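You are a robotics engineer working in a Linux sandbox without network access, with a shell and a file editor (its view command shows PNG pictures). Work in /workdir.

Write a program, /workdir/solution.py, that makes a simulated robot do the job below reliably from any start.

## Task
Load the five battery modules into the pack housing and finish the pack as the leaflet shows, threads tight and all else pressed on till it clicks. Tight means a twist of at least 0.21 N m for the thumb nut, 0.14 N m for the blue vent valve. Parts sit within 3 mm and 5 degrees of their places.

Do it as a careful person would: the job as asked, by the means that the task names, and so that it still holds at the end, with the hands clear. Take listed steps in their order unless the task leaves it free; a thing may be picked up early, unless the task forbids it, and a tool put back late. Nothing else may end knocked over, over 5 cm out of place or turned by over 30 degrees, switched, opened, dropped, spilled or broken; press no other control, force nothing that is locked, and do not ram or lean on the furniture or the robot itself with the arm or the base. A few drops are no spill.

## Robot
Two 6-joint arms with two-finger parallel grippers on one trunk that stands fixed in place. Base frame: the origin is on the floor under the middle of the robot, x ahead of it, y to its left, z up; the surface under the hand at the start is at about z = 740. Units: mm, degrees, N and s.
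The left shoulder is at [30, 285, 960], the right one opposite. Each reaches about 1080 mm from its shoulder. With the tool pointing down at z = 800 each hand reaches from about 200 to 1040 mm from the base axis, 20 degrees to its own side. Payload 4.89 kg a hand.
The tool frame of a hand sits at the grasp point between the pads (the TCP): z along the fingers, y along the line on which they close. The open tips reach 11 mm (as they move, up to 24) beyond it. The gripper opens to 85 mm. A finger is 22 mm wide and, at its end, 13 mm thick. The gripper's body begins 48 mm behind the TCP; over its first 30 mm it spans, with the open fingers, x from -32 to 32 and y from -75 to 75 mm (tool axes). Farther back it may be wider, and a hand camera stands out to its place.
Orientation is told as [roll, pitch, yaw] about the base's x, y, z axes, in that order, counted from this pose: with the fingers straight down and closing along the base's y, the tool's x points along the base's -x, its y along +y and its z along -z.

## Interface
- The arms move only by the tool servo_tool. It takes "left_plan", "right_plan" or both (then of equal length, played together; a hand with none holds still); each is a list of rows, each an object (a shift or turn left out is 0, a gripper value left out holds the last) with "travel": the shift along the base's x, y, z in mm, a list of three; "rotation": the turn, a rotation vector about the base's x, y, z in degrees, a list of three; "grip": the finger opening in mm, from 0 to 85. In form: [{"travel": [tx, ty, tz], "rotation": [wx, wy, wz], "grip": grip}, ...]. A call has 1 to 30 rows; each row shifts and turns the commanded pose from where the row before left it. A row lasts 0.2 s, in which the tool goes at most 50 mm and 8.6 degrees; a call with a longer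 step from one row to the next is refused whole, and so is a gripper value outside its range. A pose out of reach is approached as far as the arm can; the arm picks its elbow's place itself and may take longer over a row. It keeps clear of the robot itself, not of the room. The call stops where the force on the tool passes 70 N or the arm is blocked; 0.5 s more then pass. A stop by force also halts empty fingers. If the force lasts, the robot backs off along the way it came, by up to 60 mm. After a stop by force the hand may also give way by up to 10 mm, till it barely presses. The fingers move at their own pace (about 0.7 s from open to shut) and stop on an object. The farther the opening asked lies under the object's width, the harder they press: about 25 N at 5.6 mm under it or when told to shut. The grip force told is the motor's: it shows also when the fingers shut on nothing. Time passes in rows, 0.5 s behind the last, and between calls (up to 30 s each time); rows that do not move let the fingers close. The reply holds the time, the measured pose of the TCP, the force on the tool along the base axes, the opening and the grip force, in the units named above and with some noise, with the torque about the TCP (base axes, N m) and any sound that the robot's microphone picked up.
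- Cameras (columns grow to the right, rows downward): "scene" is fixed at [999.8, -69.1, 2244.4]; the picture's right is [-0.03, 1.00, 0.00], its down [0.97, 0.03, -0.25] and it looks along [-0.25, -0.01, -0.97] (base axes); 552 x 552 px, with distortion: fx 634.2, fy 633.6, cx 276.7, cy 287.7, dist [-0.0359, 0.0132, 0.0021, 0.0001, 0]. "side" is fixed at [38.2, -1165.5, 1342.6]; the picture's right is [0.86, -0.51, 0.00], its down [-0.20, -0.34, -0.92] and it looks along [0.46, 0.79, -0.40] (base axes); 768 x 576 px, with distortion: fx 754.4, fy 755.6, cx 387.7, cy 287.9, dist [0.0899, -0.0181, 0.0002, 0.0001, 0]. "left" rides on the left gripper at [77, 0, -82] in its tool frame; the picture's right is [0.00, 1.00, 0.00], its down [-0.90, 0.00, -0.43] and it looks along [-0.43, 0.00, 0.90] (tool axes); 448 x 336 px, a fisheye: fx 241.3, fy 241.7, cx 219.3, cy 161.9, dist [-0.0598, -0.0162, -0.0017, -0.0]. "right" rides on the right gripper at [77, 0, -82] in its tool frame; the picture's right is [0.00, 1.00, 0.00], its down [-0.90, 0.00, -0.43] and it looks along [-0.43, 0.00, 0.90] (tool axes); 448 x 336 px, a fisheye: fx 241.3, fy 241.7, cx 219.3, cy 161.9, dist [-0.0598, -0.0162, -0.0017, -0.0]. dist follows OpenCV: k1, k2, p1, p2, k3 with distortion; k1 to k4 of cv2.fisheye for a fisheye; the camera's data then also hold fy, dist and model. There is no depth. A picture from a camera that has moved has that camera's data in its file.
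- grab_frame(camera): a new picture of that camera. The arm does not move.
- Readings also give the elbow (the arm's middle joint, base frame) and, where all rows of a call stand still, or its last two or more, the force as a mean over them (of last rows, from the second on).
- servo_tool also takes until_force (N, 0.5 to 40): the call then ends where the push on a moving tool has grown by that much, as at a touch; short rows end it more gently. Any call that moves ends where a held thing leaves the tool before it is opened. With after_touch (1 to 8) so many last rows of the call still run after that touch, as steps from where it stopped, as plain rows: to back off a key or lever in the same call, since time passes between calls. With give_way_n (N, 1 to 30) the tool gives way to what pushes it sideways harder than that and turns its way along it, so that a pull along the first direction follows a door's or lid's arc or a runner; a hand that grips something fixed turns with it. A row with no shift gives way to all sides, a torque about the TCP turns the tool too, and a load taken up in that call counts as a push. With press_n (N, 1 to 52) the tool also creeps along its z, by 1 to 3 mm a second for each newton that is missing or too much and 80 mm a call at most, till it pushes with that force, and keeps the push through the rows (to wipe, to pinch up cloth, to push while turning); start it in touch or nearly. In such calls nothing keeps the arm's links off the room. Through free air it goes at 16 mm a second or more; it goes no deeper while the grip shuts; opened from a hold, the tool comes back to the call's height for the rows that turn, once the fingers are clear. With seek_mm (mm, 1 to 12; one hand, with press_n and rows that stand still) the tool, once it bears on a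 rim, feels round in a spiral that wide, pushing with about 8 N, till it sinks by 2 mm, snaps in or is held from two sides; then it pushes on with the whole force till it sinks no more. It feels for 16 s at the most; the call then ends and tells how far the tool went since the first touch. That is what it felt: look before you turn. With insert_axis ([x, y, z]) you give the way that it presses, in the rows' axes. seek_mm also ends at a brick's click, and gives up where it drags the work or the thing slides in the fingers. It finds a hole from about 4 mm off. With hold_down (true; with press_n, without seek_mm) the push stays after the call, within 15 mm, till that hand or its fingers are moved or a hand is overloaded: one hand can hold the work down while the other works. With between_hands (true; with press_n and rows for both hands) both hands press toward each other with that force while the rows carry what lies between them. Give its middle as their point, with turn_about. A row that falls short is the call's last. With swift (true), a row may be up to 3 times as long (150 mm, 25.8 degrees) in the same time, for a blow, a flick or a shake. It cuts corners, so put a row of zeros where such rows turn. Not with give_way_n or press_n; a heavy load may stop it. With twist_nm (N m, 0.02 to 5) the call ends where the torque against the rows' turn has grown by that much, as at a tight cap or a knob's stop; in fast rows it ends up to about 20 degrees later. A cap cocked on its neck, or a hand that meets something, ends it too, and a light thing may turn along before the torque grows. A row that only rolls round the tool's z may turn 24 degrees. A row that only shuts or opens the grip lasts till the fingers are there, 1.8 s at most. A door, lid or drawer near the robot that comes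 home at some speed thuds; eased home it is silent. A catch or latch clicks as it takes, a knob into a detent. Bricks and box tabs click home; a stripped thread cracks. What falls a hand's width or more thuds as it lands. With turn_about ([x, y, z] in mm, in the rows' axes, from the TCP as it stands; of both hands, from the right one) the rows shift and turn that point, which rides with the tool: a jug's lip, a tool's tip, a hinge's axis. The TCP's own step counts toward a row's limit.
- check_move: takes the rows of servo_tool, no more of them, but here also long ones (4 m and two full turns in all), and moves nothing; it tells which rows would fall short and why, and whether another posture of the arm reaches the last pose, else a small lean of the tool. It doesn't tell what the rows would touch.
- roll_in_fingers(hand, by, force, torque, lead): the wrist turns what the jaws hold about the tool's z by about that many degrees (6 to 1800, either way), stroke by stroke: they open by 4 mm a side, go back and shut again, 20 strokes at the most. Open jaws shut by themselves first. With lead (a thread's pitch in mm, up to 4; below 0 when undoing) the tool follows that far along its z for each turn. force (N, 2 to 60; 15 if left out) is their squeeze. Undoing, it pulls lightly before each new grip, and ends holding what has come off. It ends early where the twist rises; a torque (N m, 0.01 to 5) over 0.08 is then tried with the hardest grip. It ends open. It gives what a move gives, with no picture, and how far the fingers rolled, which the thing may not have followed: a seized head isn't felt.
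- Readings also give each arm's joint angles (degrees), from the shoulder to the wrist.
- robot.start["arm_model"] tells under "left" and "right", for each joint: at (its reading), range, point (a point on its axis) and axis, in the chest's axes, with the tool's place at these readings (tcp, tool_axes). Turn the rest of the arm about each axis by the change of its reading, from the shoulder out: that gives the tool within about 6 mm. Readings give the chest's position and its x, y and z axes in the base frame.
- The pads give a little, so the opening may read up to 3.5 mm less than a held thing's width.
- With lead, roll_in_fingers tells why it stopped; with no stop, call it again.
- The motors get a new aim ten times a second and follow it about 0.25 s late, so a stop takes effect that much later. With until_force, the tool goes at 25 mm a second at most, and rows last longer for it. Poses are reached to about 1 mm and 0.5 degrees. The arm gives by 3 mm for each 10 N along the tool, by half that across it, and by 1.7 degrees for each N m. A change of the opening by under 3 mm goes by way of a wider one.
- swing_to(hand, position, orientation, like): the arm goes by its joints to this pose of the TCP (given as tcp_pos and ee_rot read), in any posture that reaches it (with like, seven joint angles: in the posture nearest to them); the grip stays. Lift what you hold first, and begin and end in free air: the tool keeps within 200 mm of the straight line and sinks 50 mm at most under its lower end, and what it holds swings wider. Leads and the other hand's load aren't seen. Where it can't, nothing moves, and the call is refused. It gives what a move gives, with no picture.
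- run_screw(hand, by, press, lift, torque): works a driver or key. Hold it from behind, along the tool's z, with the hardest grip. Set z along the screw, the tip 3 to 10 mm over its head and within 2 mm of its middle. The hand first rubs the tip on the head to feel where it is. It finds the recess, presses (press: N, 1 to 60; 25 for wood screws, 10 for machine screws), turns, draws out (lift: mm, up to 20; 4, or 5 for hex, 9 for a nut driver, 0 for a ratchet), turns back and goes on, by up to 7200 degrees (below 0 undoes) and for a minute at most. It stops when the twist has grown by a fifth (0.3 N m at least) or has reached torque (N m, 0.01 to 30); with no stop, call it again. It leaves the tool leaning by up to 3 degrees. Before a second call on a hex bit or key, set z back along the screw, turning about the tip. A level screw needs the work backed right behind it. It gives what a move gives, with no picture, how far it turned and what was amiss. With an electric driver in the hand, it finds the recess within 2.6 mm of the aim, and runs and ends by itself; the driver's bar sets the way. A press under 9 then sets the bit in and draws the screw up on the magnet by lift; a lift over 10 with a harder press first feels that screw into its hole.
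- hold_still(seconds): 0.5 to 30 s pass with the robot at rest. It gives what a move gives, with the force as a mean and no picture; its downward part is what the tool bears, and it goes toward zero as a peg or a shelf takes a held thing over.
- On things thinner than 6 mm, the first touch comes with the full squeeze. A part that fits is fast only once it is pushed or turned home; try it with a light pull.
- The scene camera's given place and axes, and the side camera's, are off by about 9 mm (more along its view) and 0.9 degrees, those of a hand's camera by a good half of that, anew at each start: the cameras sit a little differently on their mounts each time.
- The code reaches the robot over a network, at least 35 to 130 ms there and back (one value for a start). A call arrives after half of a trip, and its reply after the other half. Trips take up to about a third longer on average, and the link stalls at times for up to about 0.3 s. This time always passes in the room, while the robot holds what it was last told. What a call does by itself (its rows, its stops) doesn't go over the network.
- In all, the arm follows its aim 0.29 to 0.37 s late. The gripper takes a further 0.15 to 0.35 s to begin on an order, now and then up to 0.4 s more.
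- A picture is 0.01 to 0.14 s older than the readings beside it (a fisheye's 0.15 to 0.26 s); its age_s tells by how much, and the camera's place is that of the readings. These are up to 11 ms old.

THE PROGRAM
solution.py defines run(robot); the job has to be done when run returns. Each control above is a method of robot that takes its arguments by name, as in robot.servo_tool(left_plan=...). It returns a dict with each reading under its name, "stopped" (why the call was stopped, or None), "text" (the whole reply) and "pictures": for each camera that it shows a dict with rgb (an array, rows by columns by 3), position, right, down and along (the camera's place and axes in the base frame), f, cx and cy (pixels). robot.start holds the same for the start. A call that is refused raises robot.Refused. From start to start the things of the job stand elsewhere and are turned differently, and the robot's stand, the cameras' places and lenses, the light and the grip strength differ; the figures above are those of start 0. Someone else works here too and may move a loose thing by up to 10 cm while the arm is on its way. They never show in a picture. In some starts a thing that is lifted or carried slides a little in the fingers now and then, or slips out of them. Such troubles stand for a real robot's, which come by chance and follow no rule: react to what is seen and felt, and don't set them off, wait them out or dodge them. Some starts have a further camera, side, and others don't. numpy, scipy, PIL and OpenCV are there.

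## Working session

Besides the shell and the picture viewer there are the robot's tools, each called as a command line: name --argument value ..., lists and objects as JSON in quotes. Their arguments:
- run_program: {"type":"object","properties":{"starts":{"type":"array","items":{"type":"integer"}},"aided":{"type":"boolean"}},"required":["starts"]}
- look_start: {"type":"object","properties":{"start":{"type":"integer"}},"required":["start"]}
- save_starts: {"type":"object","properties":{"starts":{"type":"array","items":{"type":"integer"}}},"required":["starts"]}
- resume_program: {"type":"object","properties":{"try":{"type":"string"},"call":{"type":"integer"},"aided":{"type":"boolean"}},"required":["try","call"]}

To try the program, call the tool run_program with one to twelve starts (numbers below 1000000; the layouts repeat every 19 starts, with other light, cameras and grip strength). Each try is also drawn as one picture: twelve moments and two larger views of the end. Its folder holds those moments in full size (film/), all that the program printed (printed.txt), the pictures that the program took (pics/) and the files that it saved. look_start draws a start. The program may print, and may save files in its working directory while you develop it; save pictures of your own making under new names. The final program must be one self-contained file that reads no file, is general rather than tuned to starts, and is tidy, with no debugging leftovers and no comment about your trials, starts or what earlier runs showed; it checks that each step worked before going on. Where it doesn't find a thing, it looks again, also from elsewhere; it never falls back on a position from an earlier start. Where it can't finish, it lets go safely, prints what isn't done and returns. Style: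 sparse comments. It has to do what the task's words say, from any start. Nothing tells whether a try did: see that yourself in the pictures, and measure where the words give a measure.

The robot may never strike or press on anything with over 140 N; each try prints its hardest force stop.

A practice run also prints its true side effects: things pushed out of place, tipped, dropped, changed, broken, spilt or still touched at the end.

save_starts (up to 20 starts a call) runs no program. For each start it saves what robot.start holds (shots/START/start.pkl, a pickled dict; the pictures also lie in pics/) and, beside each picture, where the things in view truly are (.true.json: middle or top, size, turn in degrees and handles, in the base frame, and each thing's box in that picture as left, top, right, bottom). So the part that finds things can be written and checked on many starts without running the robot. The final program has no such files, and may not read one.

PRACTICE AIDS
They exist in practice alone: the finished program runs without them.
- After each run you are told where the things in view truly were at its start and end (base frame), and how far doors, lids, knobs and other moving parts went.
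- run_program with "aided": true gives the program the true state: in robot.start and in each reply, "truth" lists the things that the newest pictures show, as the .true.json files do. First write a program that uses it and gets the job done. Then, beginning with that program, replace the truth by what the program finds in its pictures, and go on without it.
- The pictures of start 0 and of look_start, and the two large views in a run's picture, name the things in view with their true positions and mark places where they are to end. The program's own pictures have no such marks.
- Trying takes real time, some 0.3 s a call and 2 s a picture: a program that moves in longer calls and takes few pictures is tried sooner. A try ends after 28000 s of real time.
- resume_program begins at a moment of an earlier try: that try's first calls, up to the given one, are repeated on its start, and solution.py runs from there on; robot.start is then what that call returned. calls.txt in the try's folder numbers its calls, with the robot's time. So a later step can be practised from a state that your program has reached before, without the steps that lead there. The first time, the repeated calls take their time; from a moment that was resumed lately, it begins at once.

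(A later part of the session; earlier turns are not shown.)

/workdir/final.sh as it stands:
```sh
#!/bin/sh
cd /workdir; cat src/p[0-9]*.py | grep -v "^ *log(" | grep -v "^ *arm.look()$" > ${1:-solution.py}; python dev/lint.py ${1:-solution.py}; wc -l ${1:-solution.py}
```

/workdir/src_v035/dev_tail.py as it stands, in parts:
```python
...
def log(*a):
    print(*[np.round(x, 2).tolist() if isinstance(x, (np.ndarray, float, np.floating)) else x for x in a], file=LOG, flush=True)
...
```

run_program --starts '[0,1,2,3,4,5,6,7,8,9,10,11]' --aided true

```text
start 0: the program ran to its end; ended at 3180 s after 1928 calls; force stops 0; side effects: none; picture: runs/037_start0/film.png
truly, at the start (base frame, mm): small battery module middle [608.0, 323.0, 766.0], turned 19.0 degrees; small battery module middle [941.0, 261.0, 766.0], turned 90.0 degrees; small battery module middle [714.0, 360.0, 766.0], turned -163.0 degrees; small battery module middle [529.0, -403.0, 766.0], turned 3.0 degrees; small battery module middle [681.0, -380.0, 766.0], turned -175.0 degrees; black clamp bar middle [757.0, -3.0, 757.0], turned -89.0 degrees; thumb nut middle [837.0, 191.0, 749.0], turned 87.0 degrees; thumb nut middle [864.0, -280.0, 749.0], turned 38.0 degrees; orange busbar link middle [595.0, -512.0, 750.0], turned 4.0 degrees; orange busbar link middle [774.0, -323.0, 750.0], turned 90.0 degrees; orange busbar link middle [942.0, -354.0, 750.0], turned 105.0 degrees; orange busbar link middle [883.0, -381.0, 750.0], turned 101.0 degrees; red pole cover middle [797.0, 241.0, 751.0], turned 113.0 degrees; black pole cover middle [608.0, -286.0, 751.0], turned -19.0 degrees; yellow coolant cap middle [702.0, 257.0, 751.0], turned 168.0 degrees; yellow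 coolant cap middle [813.0, 50.0, 751.0], turned 19.0 degrees
truly, at the end (base frame, mm): small battery module middle [585.0, -30.0, 788.0], turned -90.0 degrees; small battery module middle [585.0, 114.0, 788.0], turned -90.0 degrees; small battery module middle [586.0, 42.0, 788.0], turned 90.0 degrees; small battery module middle [585.0, -174.0, 788.0], turned -90.0 degrees; small battery module middle [585.0, -102.0, 788.0], turned 90.0 degrees; black clamp bar middle [584.0, -31.0, 807.0], turned -90.0 degrees; thumb nut middle [585.0, -228.0, 821.0], turned 80.0 degrees; thumb nut middle [585.0, 168.0, 821.0], turned 122.0 degrees; orange busbar link middle [540.0, -138.0, 813.0], turned 90.0 degrees; orange busbar link middle [630.0, -66.0, 813.0], turned 90.0 degrees; orange busbar link middle [630.0, 78.0, 813.0], turned 90.0 degrees; orange busbar link middle [540.0, 6.0, 813.0], turned 90.0 degrees; red pole cover middle [540.0, 114.0, 814.0], turned 110.0 degrees; black pole cover middle [630.0, -174.0, 814.0], turned -94.0 degrees; yellow coolant cap middle [684.0, -155.0, 794.0], turned 168.0 degrees; yellow coolant cap middle [684.0, -212.0, 795.0], turned 49.0 degrees
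TOSS 0 module
Trying again: the module slipped out.
TOSS 7 thumb nut
Trying again: the thumb nut slipped out.
Trying again: the fingers met something over the thumb nut.
TOSS 16 vent valve
Trying again: the vent valve slipped out.
Trying again: there is no way to grip the vent valve.
Trying again: there is no way to grip the vent valve.
Trying again: the fingers met something over the vent valve.
Trying again: there is no way to grip the vent valve.
Trying again: the fingers met something over the vent valve.
Trying again: the fingers met something over the vent valve.
Trying again: the fingers met something over the vent valve.
Trying again: there is no way to grip the vent valve.
Trying again: the fingers met something over the vent valve.
Trying again: there is no way to grip the vent valve.
Trying again: the fingers met something over the vent valve.
Giving up: the vent valve failed too often.
Not done: fit 1 x vent valve, fit 1 x controller, fit 1 x service plug, tighten each vent valve.
real 4158 cpu 409

start 1: the program ran to its end; ended at 11000 s after 6941 calls; force stops 0; side effects: none; picture: runs/037_start1/film.png
truly, at the start (base frame, mm): small battery module middle [526.0, 408.0, 766.0], turned -8.0 degrees; small battery module middle [724.0, 404.0, 766.0], turned 8.0 degrees; small battery module middle [629.0, 379.0, 766.0], turned -3.0 degrees; small battery module middle [482.0, -289.0, 766.0], turned -20.0 degrees; small battery module middle [597.0, -278.0, 766.0], turned 8.0 degrees; black clamp bar middle [714.0, 80.0, 757.0], turned -88.0 degrees; thumb nut middle [776.0, 199.0, 749.0], turned 65.0 degrees; thumb nut middle [773.0, 144.0, 749.0], turned -174.0 degrees; orange busbar link middle [712.0, -202.0, 750.0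], turned -175.0 degrees; orange busbar link middle [722.0, -290.0, 750.0], turned -114.0 degrees; orange busbar link middle [898.0, -252.0, 750.0], turned -3.0 degrees; orange busbar link middle [866.0, -170.0, 750.0], turned -10.0 degrees; red pole cover middle [777.0, 87.0, 751.0], turned -148.0 degrees; black pole cover middle [787.0, -36.0, 751.0], turned -112.0 degrees; yellow coolant cap middle [892.0, 346.0, 751.0], turned -78.0 degrees; yellow coolant cap middle [825.0, 400.0, 751.0], turned 177.0 degrees
truly, at the end (base frame, mm): small battery module middle [536.0, -74.0, 788.0], turned -90.0 degrees; small battery module middle [535.0, 214.0, 788.0], turned -90.0 degrees; small battery module middle [534.0, 141.0, 788.0], turned 90.0 degrees; small battery module middle [534.0, 71.0, 788.0], turned -90.0 degrees; small battery module middle [536.0, -2.0, 788.0], turned 90.0 degrees; black clamp bar middle [536.0, 71.0, 807.0], turned -90.0 degrees; thumb nut middle [776.0, 199.0, 749.0], turned 65.0 degrees; thumb nut middle [773.0, 144.0, 749.0], turned -174.0 degrees; orange busbar link middle [712.0, -202.0, 750.0], turned -175.0 degrees; orange busbar link middle [722.0, -290.0, 750.0], turned -114.0 degrees; orange busbar link middle [898.0, -252.0, 750.0], turned -3.0 degrees; orange busbar link middle [866.0, -170.0, 750.0], turned -10.0 degrees; red pole cover middle [777.0, 87.0, 751.0], turned -148.0 degrees; black pole cover middle [787.0, -36.0, 751.0], turned -112.0 degrees; yellow coolant cap middle [892.0, 346.0, 751.0], turned -78.0 degrees; yellow coolant cap middle [825.0, 400.0, 751.0], turned 177.0 degrees
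TOSS 5 clamp bar
Trying again: the clamp bar slipped out.
Trying again: the clamp bar can't be brought to its seat.
Trying again: the clamp bar can't be brought to its seat.
Trying again: the clamp bar can't be brought to its seat.
Trying again: the clamp bar can't be brought to its seat.
Trying again: the clamp bar can't be brought to its seat.
Trying again: the clamp bar can't be brought to its seat.
Trying again: the clamp bar can't be brought to its seat.
Trying again: the clamp bar can't be brought to its seat.
Trying again: the clamp bar can't be brought to its seat.
Trying again: the clamp bar can't be brought to its seat.
Trying again: the clamp bar can't be brought to its seat.
Giving up: the clamp bar failed too often.
Not done: fit 1 x clamp bar, fit 2 x thumb nut, fit 4 x link, fit 1 x red pole cover, fit 1 x black pole cover, fit 2 x coolant cap, fit 1 x vent valve, fit 1 x controller, fit 1 x service plug, tighten each thumb nut, tighten each vent valve.
real 13826 cpu 1259

start 2: the program ran to its end; ended at 6358 s after 4172 calls; force stops 0; side effects: pk nut1 on the floor; picture: runs/037_start2/film.png
truly, at the start (base frame, mm): small battery module middle [479.0, 313.0, 766.0], turned -17.0 degrees; small battery module middle [614.0, 317.0, 766.0], turned -150.0 degrees; small battery module middle [723.0, 376.0, 766.0], turned -9.0 degrees; small battery module middle [503.0, -344.0, 766.0], turned -176.0 degrees; small battery module middle [598.0, -364.0, 766.0], turned 4.0 degrees; black clamp bar middle [710.0, -30.0, 757.0], turned -90.0 degrees; thumb nut middle [825.0, 37.0, 749.0], turned -119.0 degrees; thumb nut middle [900.0, 185.0, 749.0], turned 77.0 degrees; orange busbar link middle [722.0, -307.0, 750.0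], turned -161.0 degrees; orange busbar link middle [444.0, -425.0, 750.0], turned -87.0 degrees; orange busbar link middle [723.0, -448.0, 750.0], turned 106.0 degrees; orange busbar link middle [783.0, -194.0, 750.0], turned 114.0 degrees; red pole cover middle [828.0, -101.0, 751.0], turned -35.0 degrees; black pole cover middle [766.0, 38.0, 751.0], turned 27.0 degrees; yellow coolant cap middle [848.0, 142.0, 751.0], turned -20.0 degrees; yellow coolant cap middle [836.0, 231.0, 751.0], turned 103.0 degrees
truly, at the end (base frame, mm): small battery module middle [535.0, -30.0, 788.0], turned -90.0 degrees; small battery module middle [535.0, 42.0, 788.0], turned 90.0 degrees; small battery module middle [535.0, 114.0, 788.0], turned -90.0 degrees; small battery module middle [535.0, -174.0, 788.0], turned -90.0 degrees; small battery module middle [534.0, -101.0, 788.0], turned 90.0 degrees; black clamp bar middle [535.0, -31.0, 807.0], turned -90.0 degrees; thumb nut middle [535.0, -228.0, 822.0], turned -20.0 degrees; thumb nut middle [1065.0, 1159.0, 9.0], turned -24.0 degrees; orange busbar link middle [722.0, -307.0, 750.0], turned -161.0 degrees; orange busbar link middle [444.0, -425.0, 750.0], turned -87.0 degrees; orange busbar link middle [723.0, -448.0, 750.0], turned 106.0 degrees; orange busbar link middle [783.0, -194.0, 750.0], turned 114.0 degrees; red pole cover middle [828.0, -101.0, 751.0], turned -35.0 degrees; black pole cover middle [766.0, 38.0, 751.0], turned 27.0 degrees; yellow coolant cap middle [848.0, 142.0, 751.0], turned -20.0 degrees; yellow coolant cap middle [836.0, 231.0, 751.0], turned 103.0 degrees
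TOSS 3 module
Trying again: the module slipped out.
TOSS 7 thumb nut
Trying again: the thumb nut slipped out.
Trying again: no thumb nut was found.
Trying again: no thumb nut was found.
Trying again: no thumb nut was found.
Trying again: no thumb nut was found.
Trying again: no thumb nut was found.
Trying again: no thumb nut was found.
Trying again: no thumb nut was found.
Trying again: no thumb nut was found.
Trying again: no thumb nut was found.
Trying again: no thumb nut was found.
Trying again: no thumb nut was found.
Giving up: the thumb nut failed too often.
Not done: fit 1 x thumb nut, fit 4 x link, fit 1 x red pole cover, fit 1 x black pole cover, fit 2 x coolant cap, fit 1 x vent valve, fit 1 x controller, fit 1 x service plug, tighten each thumb nut, tighten each vent valve.
real 8759 cpu 879

start 3: the program ran to its end; ended at 2359 s after 1395 calls; force stops 0; side effects: none; picture: runs/037_start3/film.png
truly, at the start (base frame, mm): small battery module middle [511.0, 564.0, 766.0], turned -4.0 degrees; small battery module middle [642.0, 438.0, 766.0], turned -13.0 degrees; small battery module middle [808.0, 428.0, 766.0], turned 85.0 degrees; small battery module middle [499.0, -188.0, 766.0], turned -172.0 degrees; small battery module middle [587.0, -331.0, 766.0], turned -180.0 degrees; black clamp bar middle [760.0, 120.0, 757.0], turned -90.0 degrees; thumb nut middle [826.0, 138.0, 749.0], turned 39.0 degrees; thumb nut middle [873.0, -48.0, 749.0], turned 79.0 degrees; orange busbar link middle [785.0, -400.0, 750.0], turned -17.0 degrees; orange busbar link middle [626.0, -161.0, 750.0], turned 125.0 degrees; orange busbar link middle [870.0, -202.0, 750.0], turned -176.0 degrees; orange busbar link middle [812.0,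 16.0, 750.0], turned -90.0 degrees; red pole cover middle [851.0, 368.0, 751.0], turned 178.0 degrees; black pole cover middle [841.0, -118.0, 751.0], turned 118.0 degrees; yellow coolant cap middle [882.0, 155.0, 751.0], turned 112.0 degrees; yellow coolant cap middle [701.0, 578.0, 751.0], turned -176.0 degrees
truly, at the end (base frame, mm): small battery module middle [585.0, -24.0, 788.0], turned -90.0 degrees; small battery module middle [584.0, 264.0, 788.0], turned -90.0 degrees; small battery module middle [585.0, 192.0, 788.0], turned 90.0 degrees; small battery module middle [585.0, 48.0, 788.0], turned 90.0 degrees; small battery module middle [585.0, 121.0, 788.0], turned -90.0 degrees; black clamp bar middle [585.0, 121.0, 807.0], turned -90.0 degrees; thumb nut middle [585.0, -78.0, 821.0], turned 28.0 degrees; thumb nut middle [585.0, 318.0, 821.0], turned -7.0 degrees; orange busbar link middle [540.0, 12.0, 813.0], turned -90.0 degrees; orange busbar link middle [630.0, 84.0, 813.0], turned 90.0 degrees; orange busbar link middle [630.0, 228.0, 813.0], turned -90.0 degrees; orange busbar link middle [540.0, 156.0, 813.0], turned -90.0 degrees; red pole cover middle [540.0, 264.0, 814.0], turned 118.0 degrees; black pole cover middle [630.0, -24.0, 814.0], turned 117.0 degrees; yellow coolant cap middle [684.0, -62.0, 795.0], turned 96.0 degrees; yellow coolant cap middle [684.0, -5.0, 794.0], turned 25.0 degrees
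TOSS 6 thumb nut
Trying again: the thumb nut slipped out.
TOSS 9 link
Trying again: the link slipped out.
Trying again: the link wasn't where it had been seen.
TOSS 14 coolant cap
Trying again: the coolant cap slipped out.
TOSS 16 vent valve
Trying again: the vent valve slipped out.
The pack is done.
real 3031 cpu 277

start 4: the program ran to its end; ended at 8186 s after 5537 calls; force stops 0; side effects: none; picture: runs/037_start4/film.png
truly, at the start (base frame, mm): small battery module middle [523.0, 350.0, 766.0], turned 168.0 degrees; small battery module middle [624.0, 396.0, 766.0], turned -17.0 degrees; small battery module middle [743.0, 361.0, 766.0], turned 90.0 degrees; small battery module middle [569.0, -296.0, 766.0], turned 41.0 degrees; small battery module middle [635.0, -480.0, 766.0], turned 120.0 degrees; black clamp bar middle [758.0, 23.0, 757.0], turned -89.0 degrees; thumb nut middle [841.0, 226.0, 749.0], turned -148.0 degrees; thumb nut middle [872.0, 79.0, 749.0], turned 61.0 degrees; orange busbar link middle [828.0, -410.0, 750.0], turned -175.0 degrees; orange busbar link middle [694.0, -338.0, 750.0], turned 138.0 degrees; orange busbar link middle [808.0, -276.0, 750.0], turned 163.0 degrees; orange busbar link middle [839.0, -179.0, 750.0], turned -7.0 degrees; red pole cover middle [940.0, 211.0, 751.0], turned 142.0 degrees; black pole cover middle [855.0, -331.0, 751.0], turned 86.0 degrees; yellow coolant cap middle [756.0, 299.0, 751.0], turned -138.0 degrees; yellow coolant cap middle [856.0, 140.0, 751.0], turned 112.0 degrees
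truly, at the end (base frame, mm): small battery module middle [586.0, -124.0, 788.0], turned -90.0 degrees; small battery module middle [585.0, 20.0, 788.0], turned -90.0 degrees; small battery module middle [585.0, 165.0, 788.0], turned -90.0 degrees; small battery module middle [584.0, 92.0, 788.0], turned 90.0 degrees; small battery module middle [585.0, -51.0, 788.0], turned 90.0 degrees; black clamp bar middle [575.0, 20.0, 814.0], turned -90.0 degrees; thumb nut middle [841.0, 226.0, 749.0], turned -148.0 degrees; thumb nut middle [872.0, 79.0, 749.0], turned 61.0 degrees; orange busbar link middle [828.0, -410.0, 750.0], turned -175.0 degrees; orange busbar link middle [694.0, -338.0, 750.0], turned 138.0 degrees; orange busbar link middle [808.0, -276.0, 750.0], turned 163.0 degrees; orange busbar link middle [839.0, -179.0, 750.0], turned -7.0 degrees; red pole cover middle [940.0, 211.0, 751.0], turned 142.0 degrees; black pole cover middle [855.0, -331.0, 751.0], turned 86.0 degrees; yellow coolant cap middle [756.0, 299.0, 751.0], turned -138.0 degrees; yellow coolant cap middle [856.0, 140.0, 751.0], turned 112.0 degrees
Trying again: the fingers met something over the module.
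TOSS 5 clamp bar
Trying again: the clamp bar slipped out.
Trying again: stopped in row 1 (right hand): the held thing left the tool; the commanded pose is now the measured one.
Trying again: the clamp bar can't be brought to its seat.
Trying again: the clamp bar can't be brought to its seat.
Trying again: the clamp bar can't be brought to its seat.
Trying again: stopped in row 1 (left hand): the held thing left the tool; the commanded pose is now the measured one.
Trying again: the clamp bar can't be brought to its seat.
Trying again: the clamp bar can't be brought to its seat.
Trying again: stopped in row 1 (right hand): the held thing left the tool; the commanded pose is now the measured one.
Trying again: the clamp bar wasn't where it had been seen.
Trying again: there is no way to grip the clamp bar.
Trying again: there is no way to grip the clamp bar.
Giving up: the clamp bar failed too often.
Not done: fit 1 x clamp bar, fit 2 x thumb nut, fit 4 x link, fit 1 x red pole cover, fit 1 x black pole cover, fit 2 x coolant cap, fit 1 x vent valve, fit 1 x controller, fit 1 x service plug, tighten each thumb nut, tighten each vent valve.
real 10674 cpu 1016

start 5: the program ran to its end; ended at 3213 s after 1590 calls; force stops 0; side effects: none; picture: runs/037_start5/film.png
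truly, at the start (base frame, mm): small battery module middle [524.0, 403.0, 766.0], turned -4.0 degrees; small battery module middle [628.0, 391.0, 766.0], turned -4.0 degrees; small battery module middle [718.0, 394.0, 766.0], turned -162.0 degrees; small battery module middle [543.0, -273.0, 766.0], turned 6.0 degrees; small battery module middle [620.0, -267.0, 766.0], turned 1.0 degrees; black clamp bar middle [765.0, 54.0, 757.0], turned -91.0 degrees; thumb nut middle [818.0, 323.0, 749.0], turned -150.0 degrees; thumb nut middle [828.0, 252.0, 749.0], turned 39.0 degrees; orange busbar link middle [853.0, -371.0, 750.0], turned -17.0 degrees; orange busbar link middle [759.0, -385.0, 750.0], turned -114.0 degrees; orange busbar link middle [820.0, -268.0, 750.0], turned -63.0 degrees; orange busbar link middle [844.0, 11.0, 750.0], turned -65.0 degrees; red pole cover middle [823.0, 124.0, 751.0], turned -91.0 degrees; black pole cover middle [745.0, -260.0, 751.0], turned 124.0 degrees; yellow coolant cap middle [487.0, 247.0, 751.0], turned 11.0 degrees; yellow coolant cap middle [767.0, 494.0, 751.0], turned -163.0 degrees
truly, at the end (base frame, mm): small battery module middle [585.0, 142.0, 789.0], turned 90.0 degrees; small battery module middle [551.0, 361.0, 767.0], turned 90.0 degrees; small battery module middle [585.0, -74.0, 789.0], turned -90.0 degrees; small battery module middle [585.0, -2.0, 789.0], turned 90.0 degrees; small battery module middle [585.0, 70.0, 789.0], turned -90.0 degrees; black clamp bar middle [765.0, 54.0, 757.0], turned -91.0 degrees; thumb nut middle [818.0, 323.0, 749.0], turned -150.0 degrees; thumb nut middle [828.0, 252.0, 749.0], turned 39.0 degrees; orange busbar link middle [853.0, -371.0, 750.0], turned -17.0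 degrees; orange busbar link middle [759.0, -385.0, 750.0], turned -114.0 degrees; orange busbar link middle [820.0, -268.0, 750.0], turned -63.0 degrees; orange busbar link middle [844.0, 11.0, 750.0], turned -65.0 degrees; red pole cover middle [823.0, 124.0, 751.0], turned -91.0 degrees; black pole cover middle [745.0, -260.0, 751.0], turned 124.0 degrees; yellow coolant cap middle [487.0, 247.0, 751.0], turned 11.0 degrees; yellow coolant cap middle [767.0, 494.0, 751.0], turned -163.0 degrees
Trying again: stopped in row 5 (left hand): the held thing left the tool; the commanded pose is now the measured one.
TOSS 0 module
Trying again: the module slipped out.
Trying again: the module slid in the fingers.
Trying again: the module had to be pushed free.
Trying again: stopped in row 1 (left hand): the held thing left the tool; the commanded pose is now the measured one.
Trying again: the module had to be pushed free.
Trying again: the module had to be pushed free.
Trying again: the module had to be pushed free.
Trying again: the module had to be pushed free.
Trying again: the module had to be pushed free.
Trying again: the module had to be pushed free.
Trying again: the module had to be pushed free.
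Trying again: the module had to be pushed free.
Trying again: the module had to be pushed free.
Trying again: the module had to be pushed free.
Giving up: the module failed too often.
Not done: fit 1 x module, fit 1 x clamp bar, fit 2 x thumb nut, fit 4 x link, fit 1 x red pole cover, fit 1 x black pole cover, fit 2 x coolant cap, fit 1 x vent valve, fit 1 x controller, fit 1 x service plug, tighten each thumb nut, tighten each vent valve.
real 4055 cpu 721

start 6: the program ran to its end; ended at 3050 s after 1990 calls; force stops 0; side effects: none; picture: runs/037_start6/film.png
truly, at the start (base frame, mm): small battery module middle [436.0, 275.0, 766.0], turned 88.0 degrees; small battery module middle [461.0, 416.0, 766.0], turned 160.0 degrees; small battery module middle [600.0, 359.0, 766.0], turned 178.0 degrees; small battery module middle [512.0, -386.0, 766.0], turned 86.0 degrees; small battery module middle [535.0, -298.0, 766.0], turned 79.0 degrees; black clamp bar middle [670.0, 12.0, 757.0], turned -91.0 degrees; thumb nut middle [699.0, 299.0, 749.0], turned 40.0 degrees; thumb nut middle [751.0, -14.0, 749.0], turned -57.0 degrees; orange busbar link middle [815.0, -399.0, 750.0], turned 51.0 degrees; orange busbar link middle [692.0, -445.0, 750.0], turned 43.0 degrees; orange busbar link middle [827.0, -281.0, 750.0], turned 42.0 degrees; orange busbar link middle [744.0, -192.0, 750.0], turned -88.0 degrees; red pole cover middle [741.0, 74.0, 751.0], turned 168.0 degrees; black pole cover middle [763.0, -95.0, 751.0], turned 9.0 degrees; yellow coolant cap middle [768.0, 348.0, 751.0], turned -63.0 degrees; yellow coolant cap middle [725.0, 143.0, 751.0], turned -19.0 degrees
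truly, at the end (base frame, mm): small battery module middle [485.0, 164.0, 788.0], turned -90.0 degrees; small battery module middle [485.0, -124.0, 788.0], turned -90.0 degrees; small battery module middle [485.0, 20.0, 788.0], turned -90.0 degrees; small battery module middle [485.0, -52.0, 788.0], turned 90.0 degrees; small battery module middle [485.0, 92.0, 788.0], turned 90.0 degrees; black clamp bar middle [484.0, 21.0, 807.0], turned -90.0 degrees; thumb nut middle [485.0, 218.0, 821.0], turned -48.0 degrees; thumb nut middle [485.0, -178.0, 821.0], turned -75.0 degrees; orange busbar link middle [530.0, 128.0, 813.0], turned 90.0 degrees; orange busbar link middle [440.0, -88.0, 813.0], turned 90.0 degrees; orange busbar link middle [530.0, -16.0, 813.0], turned 90.0 degrees; orange busbar link middle [440.0, 56.0, 813.0], turned -90.0 degrees; red pole cover middle [440.0, 164.0, 815.0], turned -149.0 degrees; black pole cover middle [763.0, -95.0, 751.0], turned 9.0 degrees; yellow coolant cap middle [768.0, 348.0, 751.0], turned -63.0 degrees; yellow coolant cap middle [725.0, 143.0, 751.0], turned -19.0 degrees
Trying again: the module wasn't where it had been seen.
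TOSS 6 thumb nut
Trying again: the thumb nut slipped out.
TOSS 10 link
Trying again: the link slipped out.
TOSS 12 red pole cover
Trying again: the red pole cover slipped out.
Trying again: no red pole cover was found.
Trying again: no red pole cover was found.
Trying again: no red pole cover was found.
Trying again: no red pole cover was found.
Trying again: no red pole cover was found.
Trying again: no red pole cover was found.
Trying again: no red pole cover was found.
Trying again: no red pole cover was found.
Trying again: no red pole cover was found.
Trying again: no red pole cover was found.
Trying again: no red pole cover was found.
Giving up: the red pole cover failed too often.
Not done: fit 1 x red pole cover, fit 1 x black pole cover, fit 2 x coolant cap, fit 1 x vent valve, fit 1 x controller, fit 1 x service plug, tighten each vent valve.
real 4160 cpu 385

start 7: the program ran to its end; ended at 2135 s after 1309 calls; force stops 0; side effects: none; picture: runs/037_start7/film.png
truly, at the start (base frame, mm): small battery module middle [517.0, 350.0, 766.0], turned -13.0 degrees; small battery module middle [623.0, 328.0, 766.0], turned 7.0 degrees; small battery module middle [812.0, 505.0, 766.0], turned 23.0 degrees; small battery module middle [699.0, -398.0, 766.0], turned 87.0 degrees; small battery module middle [878.0, -286.0, 766.0], turned -83.0 degrees; black clamp bar middle [770.0, -18.0, 757.0], turned -95.0 degrees; thumb nut middle [810.0, 292.0, 749.0], turned 172.0 degrees; thumb nut middle [860.0, 120.0, 749.0], turned -129.0 degrees; orange busbar link middle [608.0, -295.0, 750.0], turned 135.0 degrees; orange busbar link middle [820.0, -450.0, 750.0], turned -84.0 degrees; orange busbar link middle [569.0, -403.0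, 750.0], turned -87.0 degrees; orange busbar link middle [885.0, -35.0, 750.0], turned -106.0 degrees; red pole cover middle [750.0, 301.0, 751.0], turned 150.0 degrees; black pole cover middle [696.0, 279.0, 751.0], turned 19.0 degrees; yellow coolant cap middle [877.0, 353.0, 751.0], turned -98.0 degrees; yellow coolant cap middle [861.0, 264.0, 751.0], turned 146.0 degrees
truly, at the end (base frame, mm): small battery module middle [585.0, 20.0, 788.0], turned -90.0 degrees; small battery module middle [585.0, 92.0, 788.0], turned 90.0 degrees; small battery module middle [585.0, -124.0, 788.0], turned -90.0 degrees; small battery module middle [584.0, -51.0, 788.0], turned 90.0 degrees; small battery module middle [585.0, 165.0, 788.0], turned -90.0 degrees; black clamp bar middle [585.0, 20.0, 807.0], turned -90.0 degrees; thumb nut middle [585.0, -178.0, 821.0], turned 154.0 degrees; thumb nut middle [585.0, 218.0, 821.0], turned 130.0 degrees; orange busbar link middle [540.0, -88.0, 813.0], turned 90.0 degrees; orange busbar link middle [540.0, 56.0, 813.0], turned -90.0 degrees; orange busbar link middle [630.0, -16.0, 813.0], turned -90.0 degrees; orange busbar link middle [630.0, 128.0, 813.0], turned -90.0 degrees; red pole cover middle [540.0, 164.0, 814.0], turned 148.0 degrees; black pole cover middle [630.0, -124.0, 814.0], turned -26.0 degrees; yellow coolant cap middle [684.0, -105.0, 795.0], turned -98.0 degrees; yellow coolant cap middle [684.0, -162.0, 794.0], turned 116.0 degrees
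TOSS 6 thumb nut
Trying again: the thumb nut slipped out.
TOSS 8 link
Trying again: the link slipped out.
TOSS 16 vent valve
Trying again: the vent valve slipped out.
TOSS 18 service plug
Trying again: the service plug slipped out.
The pack is done.
real 2797 cpu 242

start 8: the program ran to its end; ended at 2213 s after 1258 calls; force stops 0; side effects: none; picture: runs/037_start8/film.png
truly, at the start (base frame, mm): small battery module middle [645.0, 407.0, 766.0], turned -175.0 degrees; small battery module middle [634.0, 231.0, 766.0], turned 29.0 degrees; small battery module middle [745.0, 215.0, 766.0], turned -176.0 degrees; small battery module middle [583.0, -434.0, 766.0], turned -2.0 degrees; small battery module middle [698.0, -399.0, 766.0], turned -65.0 degrees; black clamp bar middle [808.0, -77.0, 757.0], turned -92.0 degrees; thumb nut middle [862.0, 99.0, 749.0], turned -147.0 degrees; thumb nut middle [1032.0, -264.0, 749.0], turned 112.0 degrees; orange busbar link middle [950.0, -301.0, 750.0], turned -134.0 degrees; orange busbar link middle [846.0, -472.0, 750.0], turned 154.0 degrees; orange busbar link middle [978.0, -519.0, 750.0], turned 75.0 degrees; orange busbar link middle [699.0, -617.0, 750.0], turned 166.0 degrees; red pole cover middle [887.0, 219.0, 751.0], turned -11.0 degrees; black pole cover middle [819.0, -381.0, 751.0], turned 96.0 degrees; yellow coolant cap middle [882.0, 157.0, 751.0], turned 165.0 degrees; yellow coolant cap middle [869.0, 326.0, 751.0], turned 124.0 degrees
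truly, at the end (base frame, mm): small battery module middle [635.0, -8.0, 788.0], turned 90.0 degrees; small battery module middle [636.0, 65.0, 788.0], turned -90.0 degrees; small battery module middle [636.0, -80.0, 788.0], turned -90.0 degrees; small battery module middle [635.0, -152.0, 788.0], turned 90.0 degrees; small battery module middle [635.0, -224.0, 788.0], turned -90.0 degrees; black clamp bar middle [634.0, -80.0, 807.0], turned -90.0 degrees; thumb nut middle [635.0, -278.0, 821.0], turned -144.0 degrees; thumb nut middle [635.0, 118.0, 821.0], turned 80.0 degrees; orange busbar link middle [590.0, -188.0, 813.0], turned -90.0 degrees; orange busbar link middle [680.0, -116.0, 813.0], turned 90.0 degrees; orange busbar link middle [590.0, -44.0, 813.0], turned 90.0 degrees; orange busbar link middle [539.0, -53.0, 751.0], turned 96.0 degrees; red pole cover middle [887.0, 219.0, 751.0], turned -11.0 degrees; black pole cover middle [819.0, -381.0, 751.0], turned 96.0 degrees; yellow coolant cap middle [882.0, 157.0, 751.0], turned 165.0 degrees; yellow coolant cap middle [869.0, 326.0, 751.0], turned 124.0 degrees
Trying again: stopped in row 8 (right hand): the held thing left the tool; the commanded pose is now the measured one.
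TOSS 7 thumb nut
Trying again: the thumb nut slipped out.
TOSS 10 link
Trying again: the link slipped out.
Trying again: there is no way to grip the link.
Trying again: there is no way to grip the link.
Trying again: there is no way to grip the link.
Trying again: there is no way to grip the link.
Trying again: there is no way to grip the link.
Trying again: there is no way to grip the link.
Trying again: there is no way to grip the link.
Trying again: there is no way to grip the link.
Trying again: there is no way to grip the link.
Trying again: there is no way to grip the link.
Trying again: there is no way to grip the link.
Trying again: there is no way to grip the link.
Giving up: the link failed too often.
Not done: fit 1 x link, fit 1 x red pole cover, fit 1 x black pole cover, fit 2 x coolant cap, fit 1 x vent valve, fit 1 x controller, fit 1 x service plug, tighten each vent valve.
real 2943 cpu 405

start 9: the program ran to its end; ended at 2805 s after 1848 calls; force stops 0; side effects: none; picture: runs/037_start9/film.png
truly, at the start (base frame, mm): small battery module middle [485.0, 263.0, 766.0], turned -152.0 degrees; small battery module middle [576.0, 299.0, 766.0], turned 0.0 degrees; small battery module middle [659.0, 330.0, 766.0], turned -165.0 degrees; small battery module middle [474.0, -371.0, 766.0], turned 1.0 degrees; small battery module middle [548.0, -366.0, 766.0], turned -1.0 degrees; black clamp bar middle [712.0, -20.0, 757.0], turned -89.0 degrees; thumb nut middle [752.0, 269.0, 749.0], turned 167.0 degrees; thumb nut middle [779.0, -38.0, 749.0], turned 155.0 degrees; orange busbar link middle [433.0, -203.0, 750.0], turned 101.0 degrees; orange busbar link middle [603.0, -492.0, 750.0], turned 21.0 degrees; orange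 busbar link middle [796.0, -306.0, 750.0], turned 86.0 degrees; orange busbar link middle [632.0, -338.0, 750.0], turned -51.0 degrees; red pole cover middle [678.0, 449.0, 751.0], turned 68.0 degrees; black pole cover middle [783.0, -182.0, 751.0], turned 168.0 degrees; yellow coolant cap middle [801.0, 201.0, 751.0], turned -50.0 degrees; yellow coolant cap middle [775.0, 19.0, 751.0], turned 61.0 degrees
truly, at the end (base frame, mm): small battery module middle [535.0, -174.0, 788.0], turned -90.0 degrees; small battery module middle [535.0, -102.0, 788.0], turned 90.0 degrees; small battery module middle [535.0, -30.0, 788.0], turned -90.0 degrees; small battery module middle [535.0, 114.0, 788.0], turned -90.0 degrees; small battery module middle [535.0, 42.0, 788.0], turned 90.0 degrees; black clamp bar middle [534.0, -30.0, 807.0], turned -90.0 degrees; thumb nut middle [535.0, 168.0, 821.0], turned 94.0 degrees; thumb nut middle [535.0, -228.0, 821.0], turned 136.0 degrees; orange busbar link middle [580.0, 78.0, 813.0], turned 90.0 degrees; orange busbar link middle [490.0, -138.0, 813.0], turned 90.0 degrees; orange busbar link middle [490.0, 6.0, 813.0], turned 90.0 degrees; orange busbar link middle [580.0, -66.0, 813.0], turned -90.0 degrees; red pole cover middle [490.0, 114.0, 815.0], turned 83.0 degrees; black pole cover middle [783.0, -182.0, 751.0], turned 168.0 degrees; yellow coolant cap middle [801.0, 201.0, 751.0], turned -50.0 degrees; yellow coolant cap middle [775.0, 19.0, 751.0], turned 61.0 degrees
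TOSS 4 module
Trying again: the module slipped out.
TOSS 7 thumb nut
Trying again: the thumb nut slipped out.
Trying again: the arm fell short.
TOSS 12 red pole cover
Trying again: the red pole cover slipped out.
Trying again: no red pole cover was found.
Trying again: no red pole cover was found.
Trying again: no red pole cover was found.
Trying again: no red pole cover was found.
Trying again: no red pole cover was found.
Trying again: no red pole cover was found.
Trying again: no red pole cover was found.
Trying again: no red pole cover was found.
Trying again: no red pole cover was found.
Trying again: no red pole cover was found.
Trying again: no red pole cover was found.
Giving up: the red pole cover failed too often.
Not done: fit 1 x red pole cover, fit 1 x black pole cover, fit 2 x coolant cap, fit 1 x vent valve, fit 1 x controller, fit 1 x service plug, tighten each vent valve.
real 3698 cpu 325

start 10: the program ran to its end; ended at 2272 s after 1290 calls; force stops 0; side effects: none; picture: runs/037_start10/film.png
truly, at the start (base frame, mm): small battery module middle [428.0, 329.0, 766.0], turned -29.0 degrees; small battery module middle [522.0, 322.0, 766.0], turned 1.0 degrees; small battery module middle [633.0, 352.0, 766.0], turned 180.0 degrees; small battery module middle [451.0, -413.0, 766.0], turned -120.0 degrees; small battery module middle [779.0, -417.0, 766.0], turned -32.0 degrees; black clamp bar middle [666.0, -49.0, 757.0], turned -88.0 degrees; thumb nut middle [741.0, 216.0, 749.0], turned 41.0 degrees; thumb nut middle [783.0, -288.0, 749.0], turned -155.0 degrees; orange busbar link middle [544.0, -425.0, 750.0], turned 91.0 degrees; orange busbar link middle [639.0, -343.0, 750.0], turned -4.0 degrees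; orange busbar link middle [724.0, -547.0, 750.0], turned 9.0 degrees; orange busbar link middle [719.0, -230.0, 750.0], turned -95.0 degrees; red pole cover middle [726.0, -140.0, 751.0], turned -91.0 degrees; black pole cover middle [765.0, -69.0, 751.0], turned -8.0 degrees; yellow coolant cap middle [840.0, 263.0, 751.0], turned -122.0 degrees; yellow coolant cap middle [456.0, 216.0, 751.0], turned -140.0 degrees
truly, at the end (base frame, mm): small battery module middle [486.0, -174.0, 788.0], turned -90.0 degrees; small battery module middle [485.0, -30.0, 788.0], turned -90.0 degrees; small battery module middle [485.0, 42.0, 788.0], turned 90.0 degrees; small battery module middle [485.0, -101.0, 788.0], turned 90.0 degrees; small battery module middle [484.0, 115.0, 788.0], turned -90.0 degrees; black clamp bar middle [484.0, -30.0, 807.0], turned -90.0 degrees; thumb nut middle [485.0, 168.0, 821.0], turned -48.0 degrees; thumb nut middle [485.0, -228.0, 821.0], turned -172.0 degrees; orange busbar link middle [530.0, -66.0, 813.0], turned 91.0 degrees; orange busbar link middle [440.0, 6.0, 813.0], turned -90.0 degrees; orange busbar link middle [530.0, 78.0, 813.0], turned 90.0 degrees; orange busbar link middle [440.0, -138.0, 813.0], turned -90.0 degrees; red pole cover middle [440.0, 114.0, 814.0], turned 0.0 degrees; black pole cover middle [530.0, -174.0, 814.0], turned 23.0 degrees; yellow coolant cap middle [584.0, -212.0, 794.0], turned -120.0 degrees; yellow coolant cap middle [584.0, -155.0, 794.0], turned 174.0 degrees
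TOSS 0 module
Trying again: the module slipped out.
TOSS 7 thumb nut
Trying again: the thumb nut slipped out.
TOSS 16 vent valve
Trying again: the vent valve slipped out.
TOSS 18 service plug
Trying again: the service plug slipped out.
The pack is done.
real 2928 cpu 259

start 11: the program ran to its end; ended at 2696 s after 1532 calls; force stops 0; side effects: none; picture: runs/037_start11/film.png
truly, at the start (base frame, mm): small battery module middle [433.0, 366.0, 766.0], turned 177.0 degrees; small battery module middle [519.0, 410.0, 766.0], turned 173.0 degrees; small battery module middle [600.0, 394.0, 766.0], turned -3.0 degrees; small battery module middle [553.0, -352.0, 766.0], turned -9.0 degrees; small battery module middle [664.0, -317.0, 766.0], turned -91.0 degrees; black clamp bar middle [660.0, 20.0, 757.0], turned -90.0 degrees; thumb nut middle [717.0, 69.0, 749.0], turned -89.0 degrees; thumb nut middle [781.0, -103.0, 749.0], turned -61.0 degrees; orange busbar link middle [451.0, -317.0, 750.0], turned 44.0 degrees; orange busbar link middle [756.0, -486.0, 750.0], turned -160.0 degrees; orange busbar link middle [694.0, -399.0, 750.0], turned 155.0 degrees; orange busbar link middle [772.0, -286.0, 750.0], turned 93.0 degrees; red pole cover middle [713.0, 193.0, 751.0], turned 115.0 degrees; black pole cover middle [739.0, -47.0, 751.0], turned -133.0 degrees; yellow coolant cap middle [771.0, 16.0, 751.0], turned -172.0 degrees; yellow coolant cap middle [773.0, 281.0, 751.0], turned -137.0 degrees
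truly, at the end (base frame, mm): small battery module middle [485.0, -124.0, 788.0], turned -90.0 degrees; small battery module middle [485.0, 92.0, 788.0], turned 90.0 degrees; small battery module middle [484.0, 164.0, 788.0], turned -90.0 degrees; small battery module middle [485.0, 20.0, 788.0], turned -90.0 degrees; small battery module middle [485.0, -52.0, 788.0], turned 90.0 degrees; black clamp bar middle [484.0, 20.0, 807.0], turned -90.0 degrees; thumb nut middle [485.0, -178.0, 821.0], turned -91.0 degrees; thumb nut middle [485.0, 218.0, 821.0], turned -126.0 degrees; orange busbar link middle [530.0, 128.0, 813.0], turned 90.0 degrees; orange busbar link middle [440.0, -88.0, 813.0], turned -90.0 degrees; orange busbar link middle [440.0, 56.0, 813.0], turned 90.0 degrees; orange busbar link middle [530.0, -16.0, 813.0], turned 90.0 degrees; red pole cover middle [440.0, 164.0, 814.0], turned 175.0 degrees; black pole cover middle [530.0, -124.0, 814.0], turned -134.0 degrees; yellow coolant cap middle [584.0, -162.0, 794.0], turned -173.0 degrees; yellow coolant cap middle [584.0, -105.0, 795.0], turned 63.0 degrees
TOSS 6 thumb nut
Trying again: the thumb nut slipped out.
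Trying again: stopped in row 4 (left hand): the held thing left the tool; the commanded pose is now the measured one.
TOSS 8 link
Trying again: the link slipped out.
Trying again: stopped in row 5 (left hand): the held thing left the tool; the commanded pose is now the measured one.
TOSS 15 coolant cap
Trying again: the coolant cap slipped out.
TOSS 16 vent valve
Trying again: the vent valve slipped out.
The pack is done.
real 3431 cpu 289
```

```bash
cd /workdir && cp src/p4_job.py /tmp/p4_037.py && ./final.sh >/dev/null; grep -v "^   #" runs/037_start5/log.txt | tail -22 | cut -c1-150; python - <<'EOF'
import glob,re
out=[]
for d in sorted(glob.glob('runs/03[457]_start*')):
    t=0; last=None; tr=False
    for l in open(d+'/log.txt'):
        if l.startswith('   #') and ' view ' not in l: t=float(l.split()[1])
        if l.startswith('TROUBLE'): tr=True
        if l.startswith('PRESS'):
            if last and t-last>330: out.append((round(t-last),d[5:],l.split()[1]))
            last=t
print(sorted(out,reverse=True)[:16])
EOF
grep -v "^   #" runs/037_start1/log.txt | sed -n '/TOSSED/,$p' | head -8 | cut -c1-170; grep -h "^TOSSED red" runs/037_*/log.txt
```

```text
TROUBLE the module had to be pushed free
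INSPECT module 0.35 [630.2, 359.6] 6 (0, np.float64(0.85), [630.1, 359.5, 740.2, 0.0, 0.0, 0.4])
BEST module 117.47
TROUBLE the module had to be pushed free
INSPECT module 0.35 [550.7, 358.95] 6 (0, np.float64(0.86), [550.7, 358.6, 740.2, 0.0, 0.0, 0.7])
BEST module 101.2
TROUBLE the module had to be pushed free
INSPECT module 0.35 [629.59, 359.55] 6 (0, np.float64(0.85), [629.9, 360.0, 740.2, 0.0, 0.0, 0.6])
BEST module 117.47
TROUBLE the module had to be pushed free
INSPECT module 0.35 [550.6, 359.17] 6 (0, np.float64(0.8), [550.6, 359.0, 740.2, 0.0, 0.0, 0.4])
BEST module 101.21
TROUBLE the module had to be pushed free
INSPECT module 0.35 [630.4, 359.51] 6 (0, np.float64(0.84), [630.6, 359.6, 740.2, 0.0, 0.0, 0.3])
BEST module 117.47
TROUBLE the module had to be pushed free
INSPECT module 0.35 [551.1, 359.2] 6 (0, np.float64(0.81), [551.2, 360.1, 740.2, 0.0, 0.0, 0.3])
BEST module 106.38
TROUBLE the module had to be pushed free
INSPECT module 0.35 [630.7, 360.54] 6 (0, np.float64(0.85), [630.6, 360.8, 740.2, 0.0, 0.0, 0.4])
BEST module 117.47
TROUBLE the module had to be pushed free
[(699, '037_start0', 'thumb'), (439, '034_start96', 'link'), (415, '037_start3', 'link'), (383, '037_start11', 'link'), (378, '035_start110', 'module'), (371, '037_start11', 'coolant'), (362, '035_start114', 'service'), (352, '035_start114', 'thumb'), (343, '037_start11', 'vent')]
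TOSSED clamp bar [([536.0, 70.0, 807.0], -90.0, 0)]
INSPECT clamp bar 0.35 [713.82, 37.44] 6 None
LUMPS [(26252, [536.0, 69.0, 803.0]), (1983, [482.0, -2.0, 796.0]), (1847, [481.0, 138.0, 798.0]), (1213, [587.0, -69.0, 794.0])]
LUMPS [(7879, [539.0, 71.0, 799.0]), (67, [487.0, 21.0, 793.0]), (52, [487.0, 117.0, 789.0]), (30, [555.0, 83.0, 842.0])]
LODGED clamp bar [539.14, 70.83, 798.81] 0.93 0 [535.85, 70.85, 801.58, -4.02, 0.08, 89.9]
BEST clamp bar 18.48
GRIP clamp bar 0 False [-0.29, 0.0, -27.14, 0.0, -0.22, 180.0] seen [-0.06, -0.35, -0.6, 0.01, 0.23, -0.16] 0.59 1.16
BEST clamp bar 27.55
TOSSED red pole cover [([440.0, 164.0, 815.0], -149.0, 0)]
TOSSED red pole cover [([490.0, 114.0, 815.0], 83.0, 0)]
```

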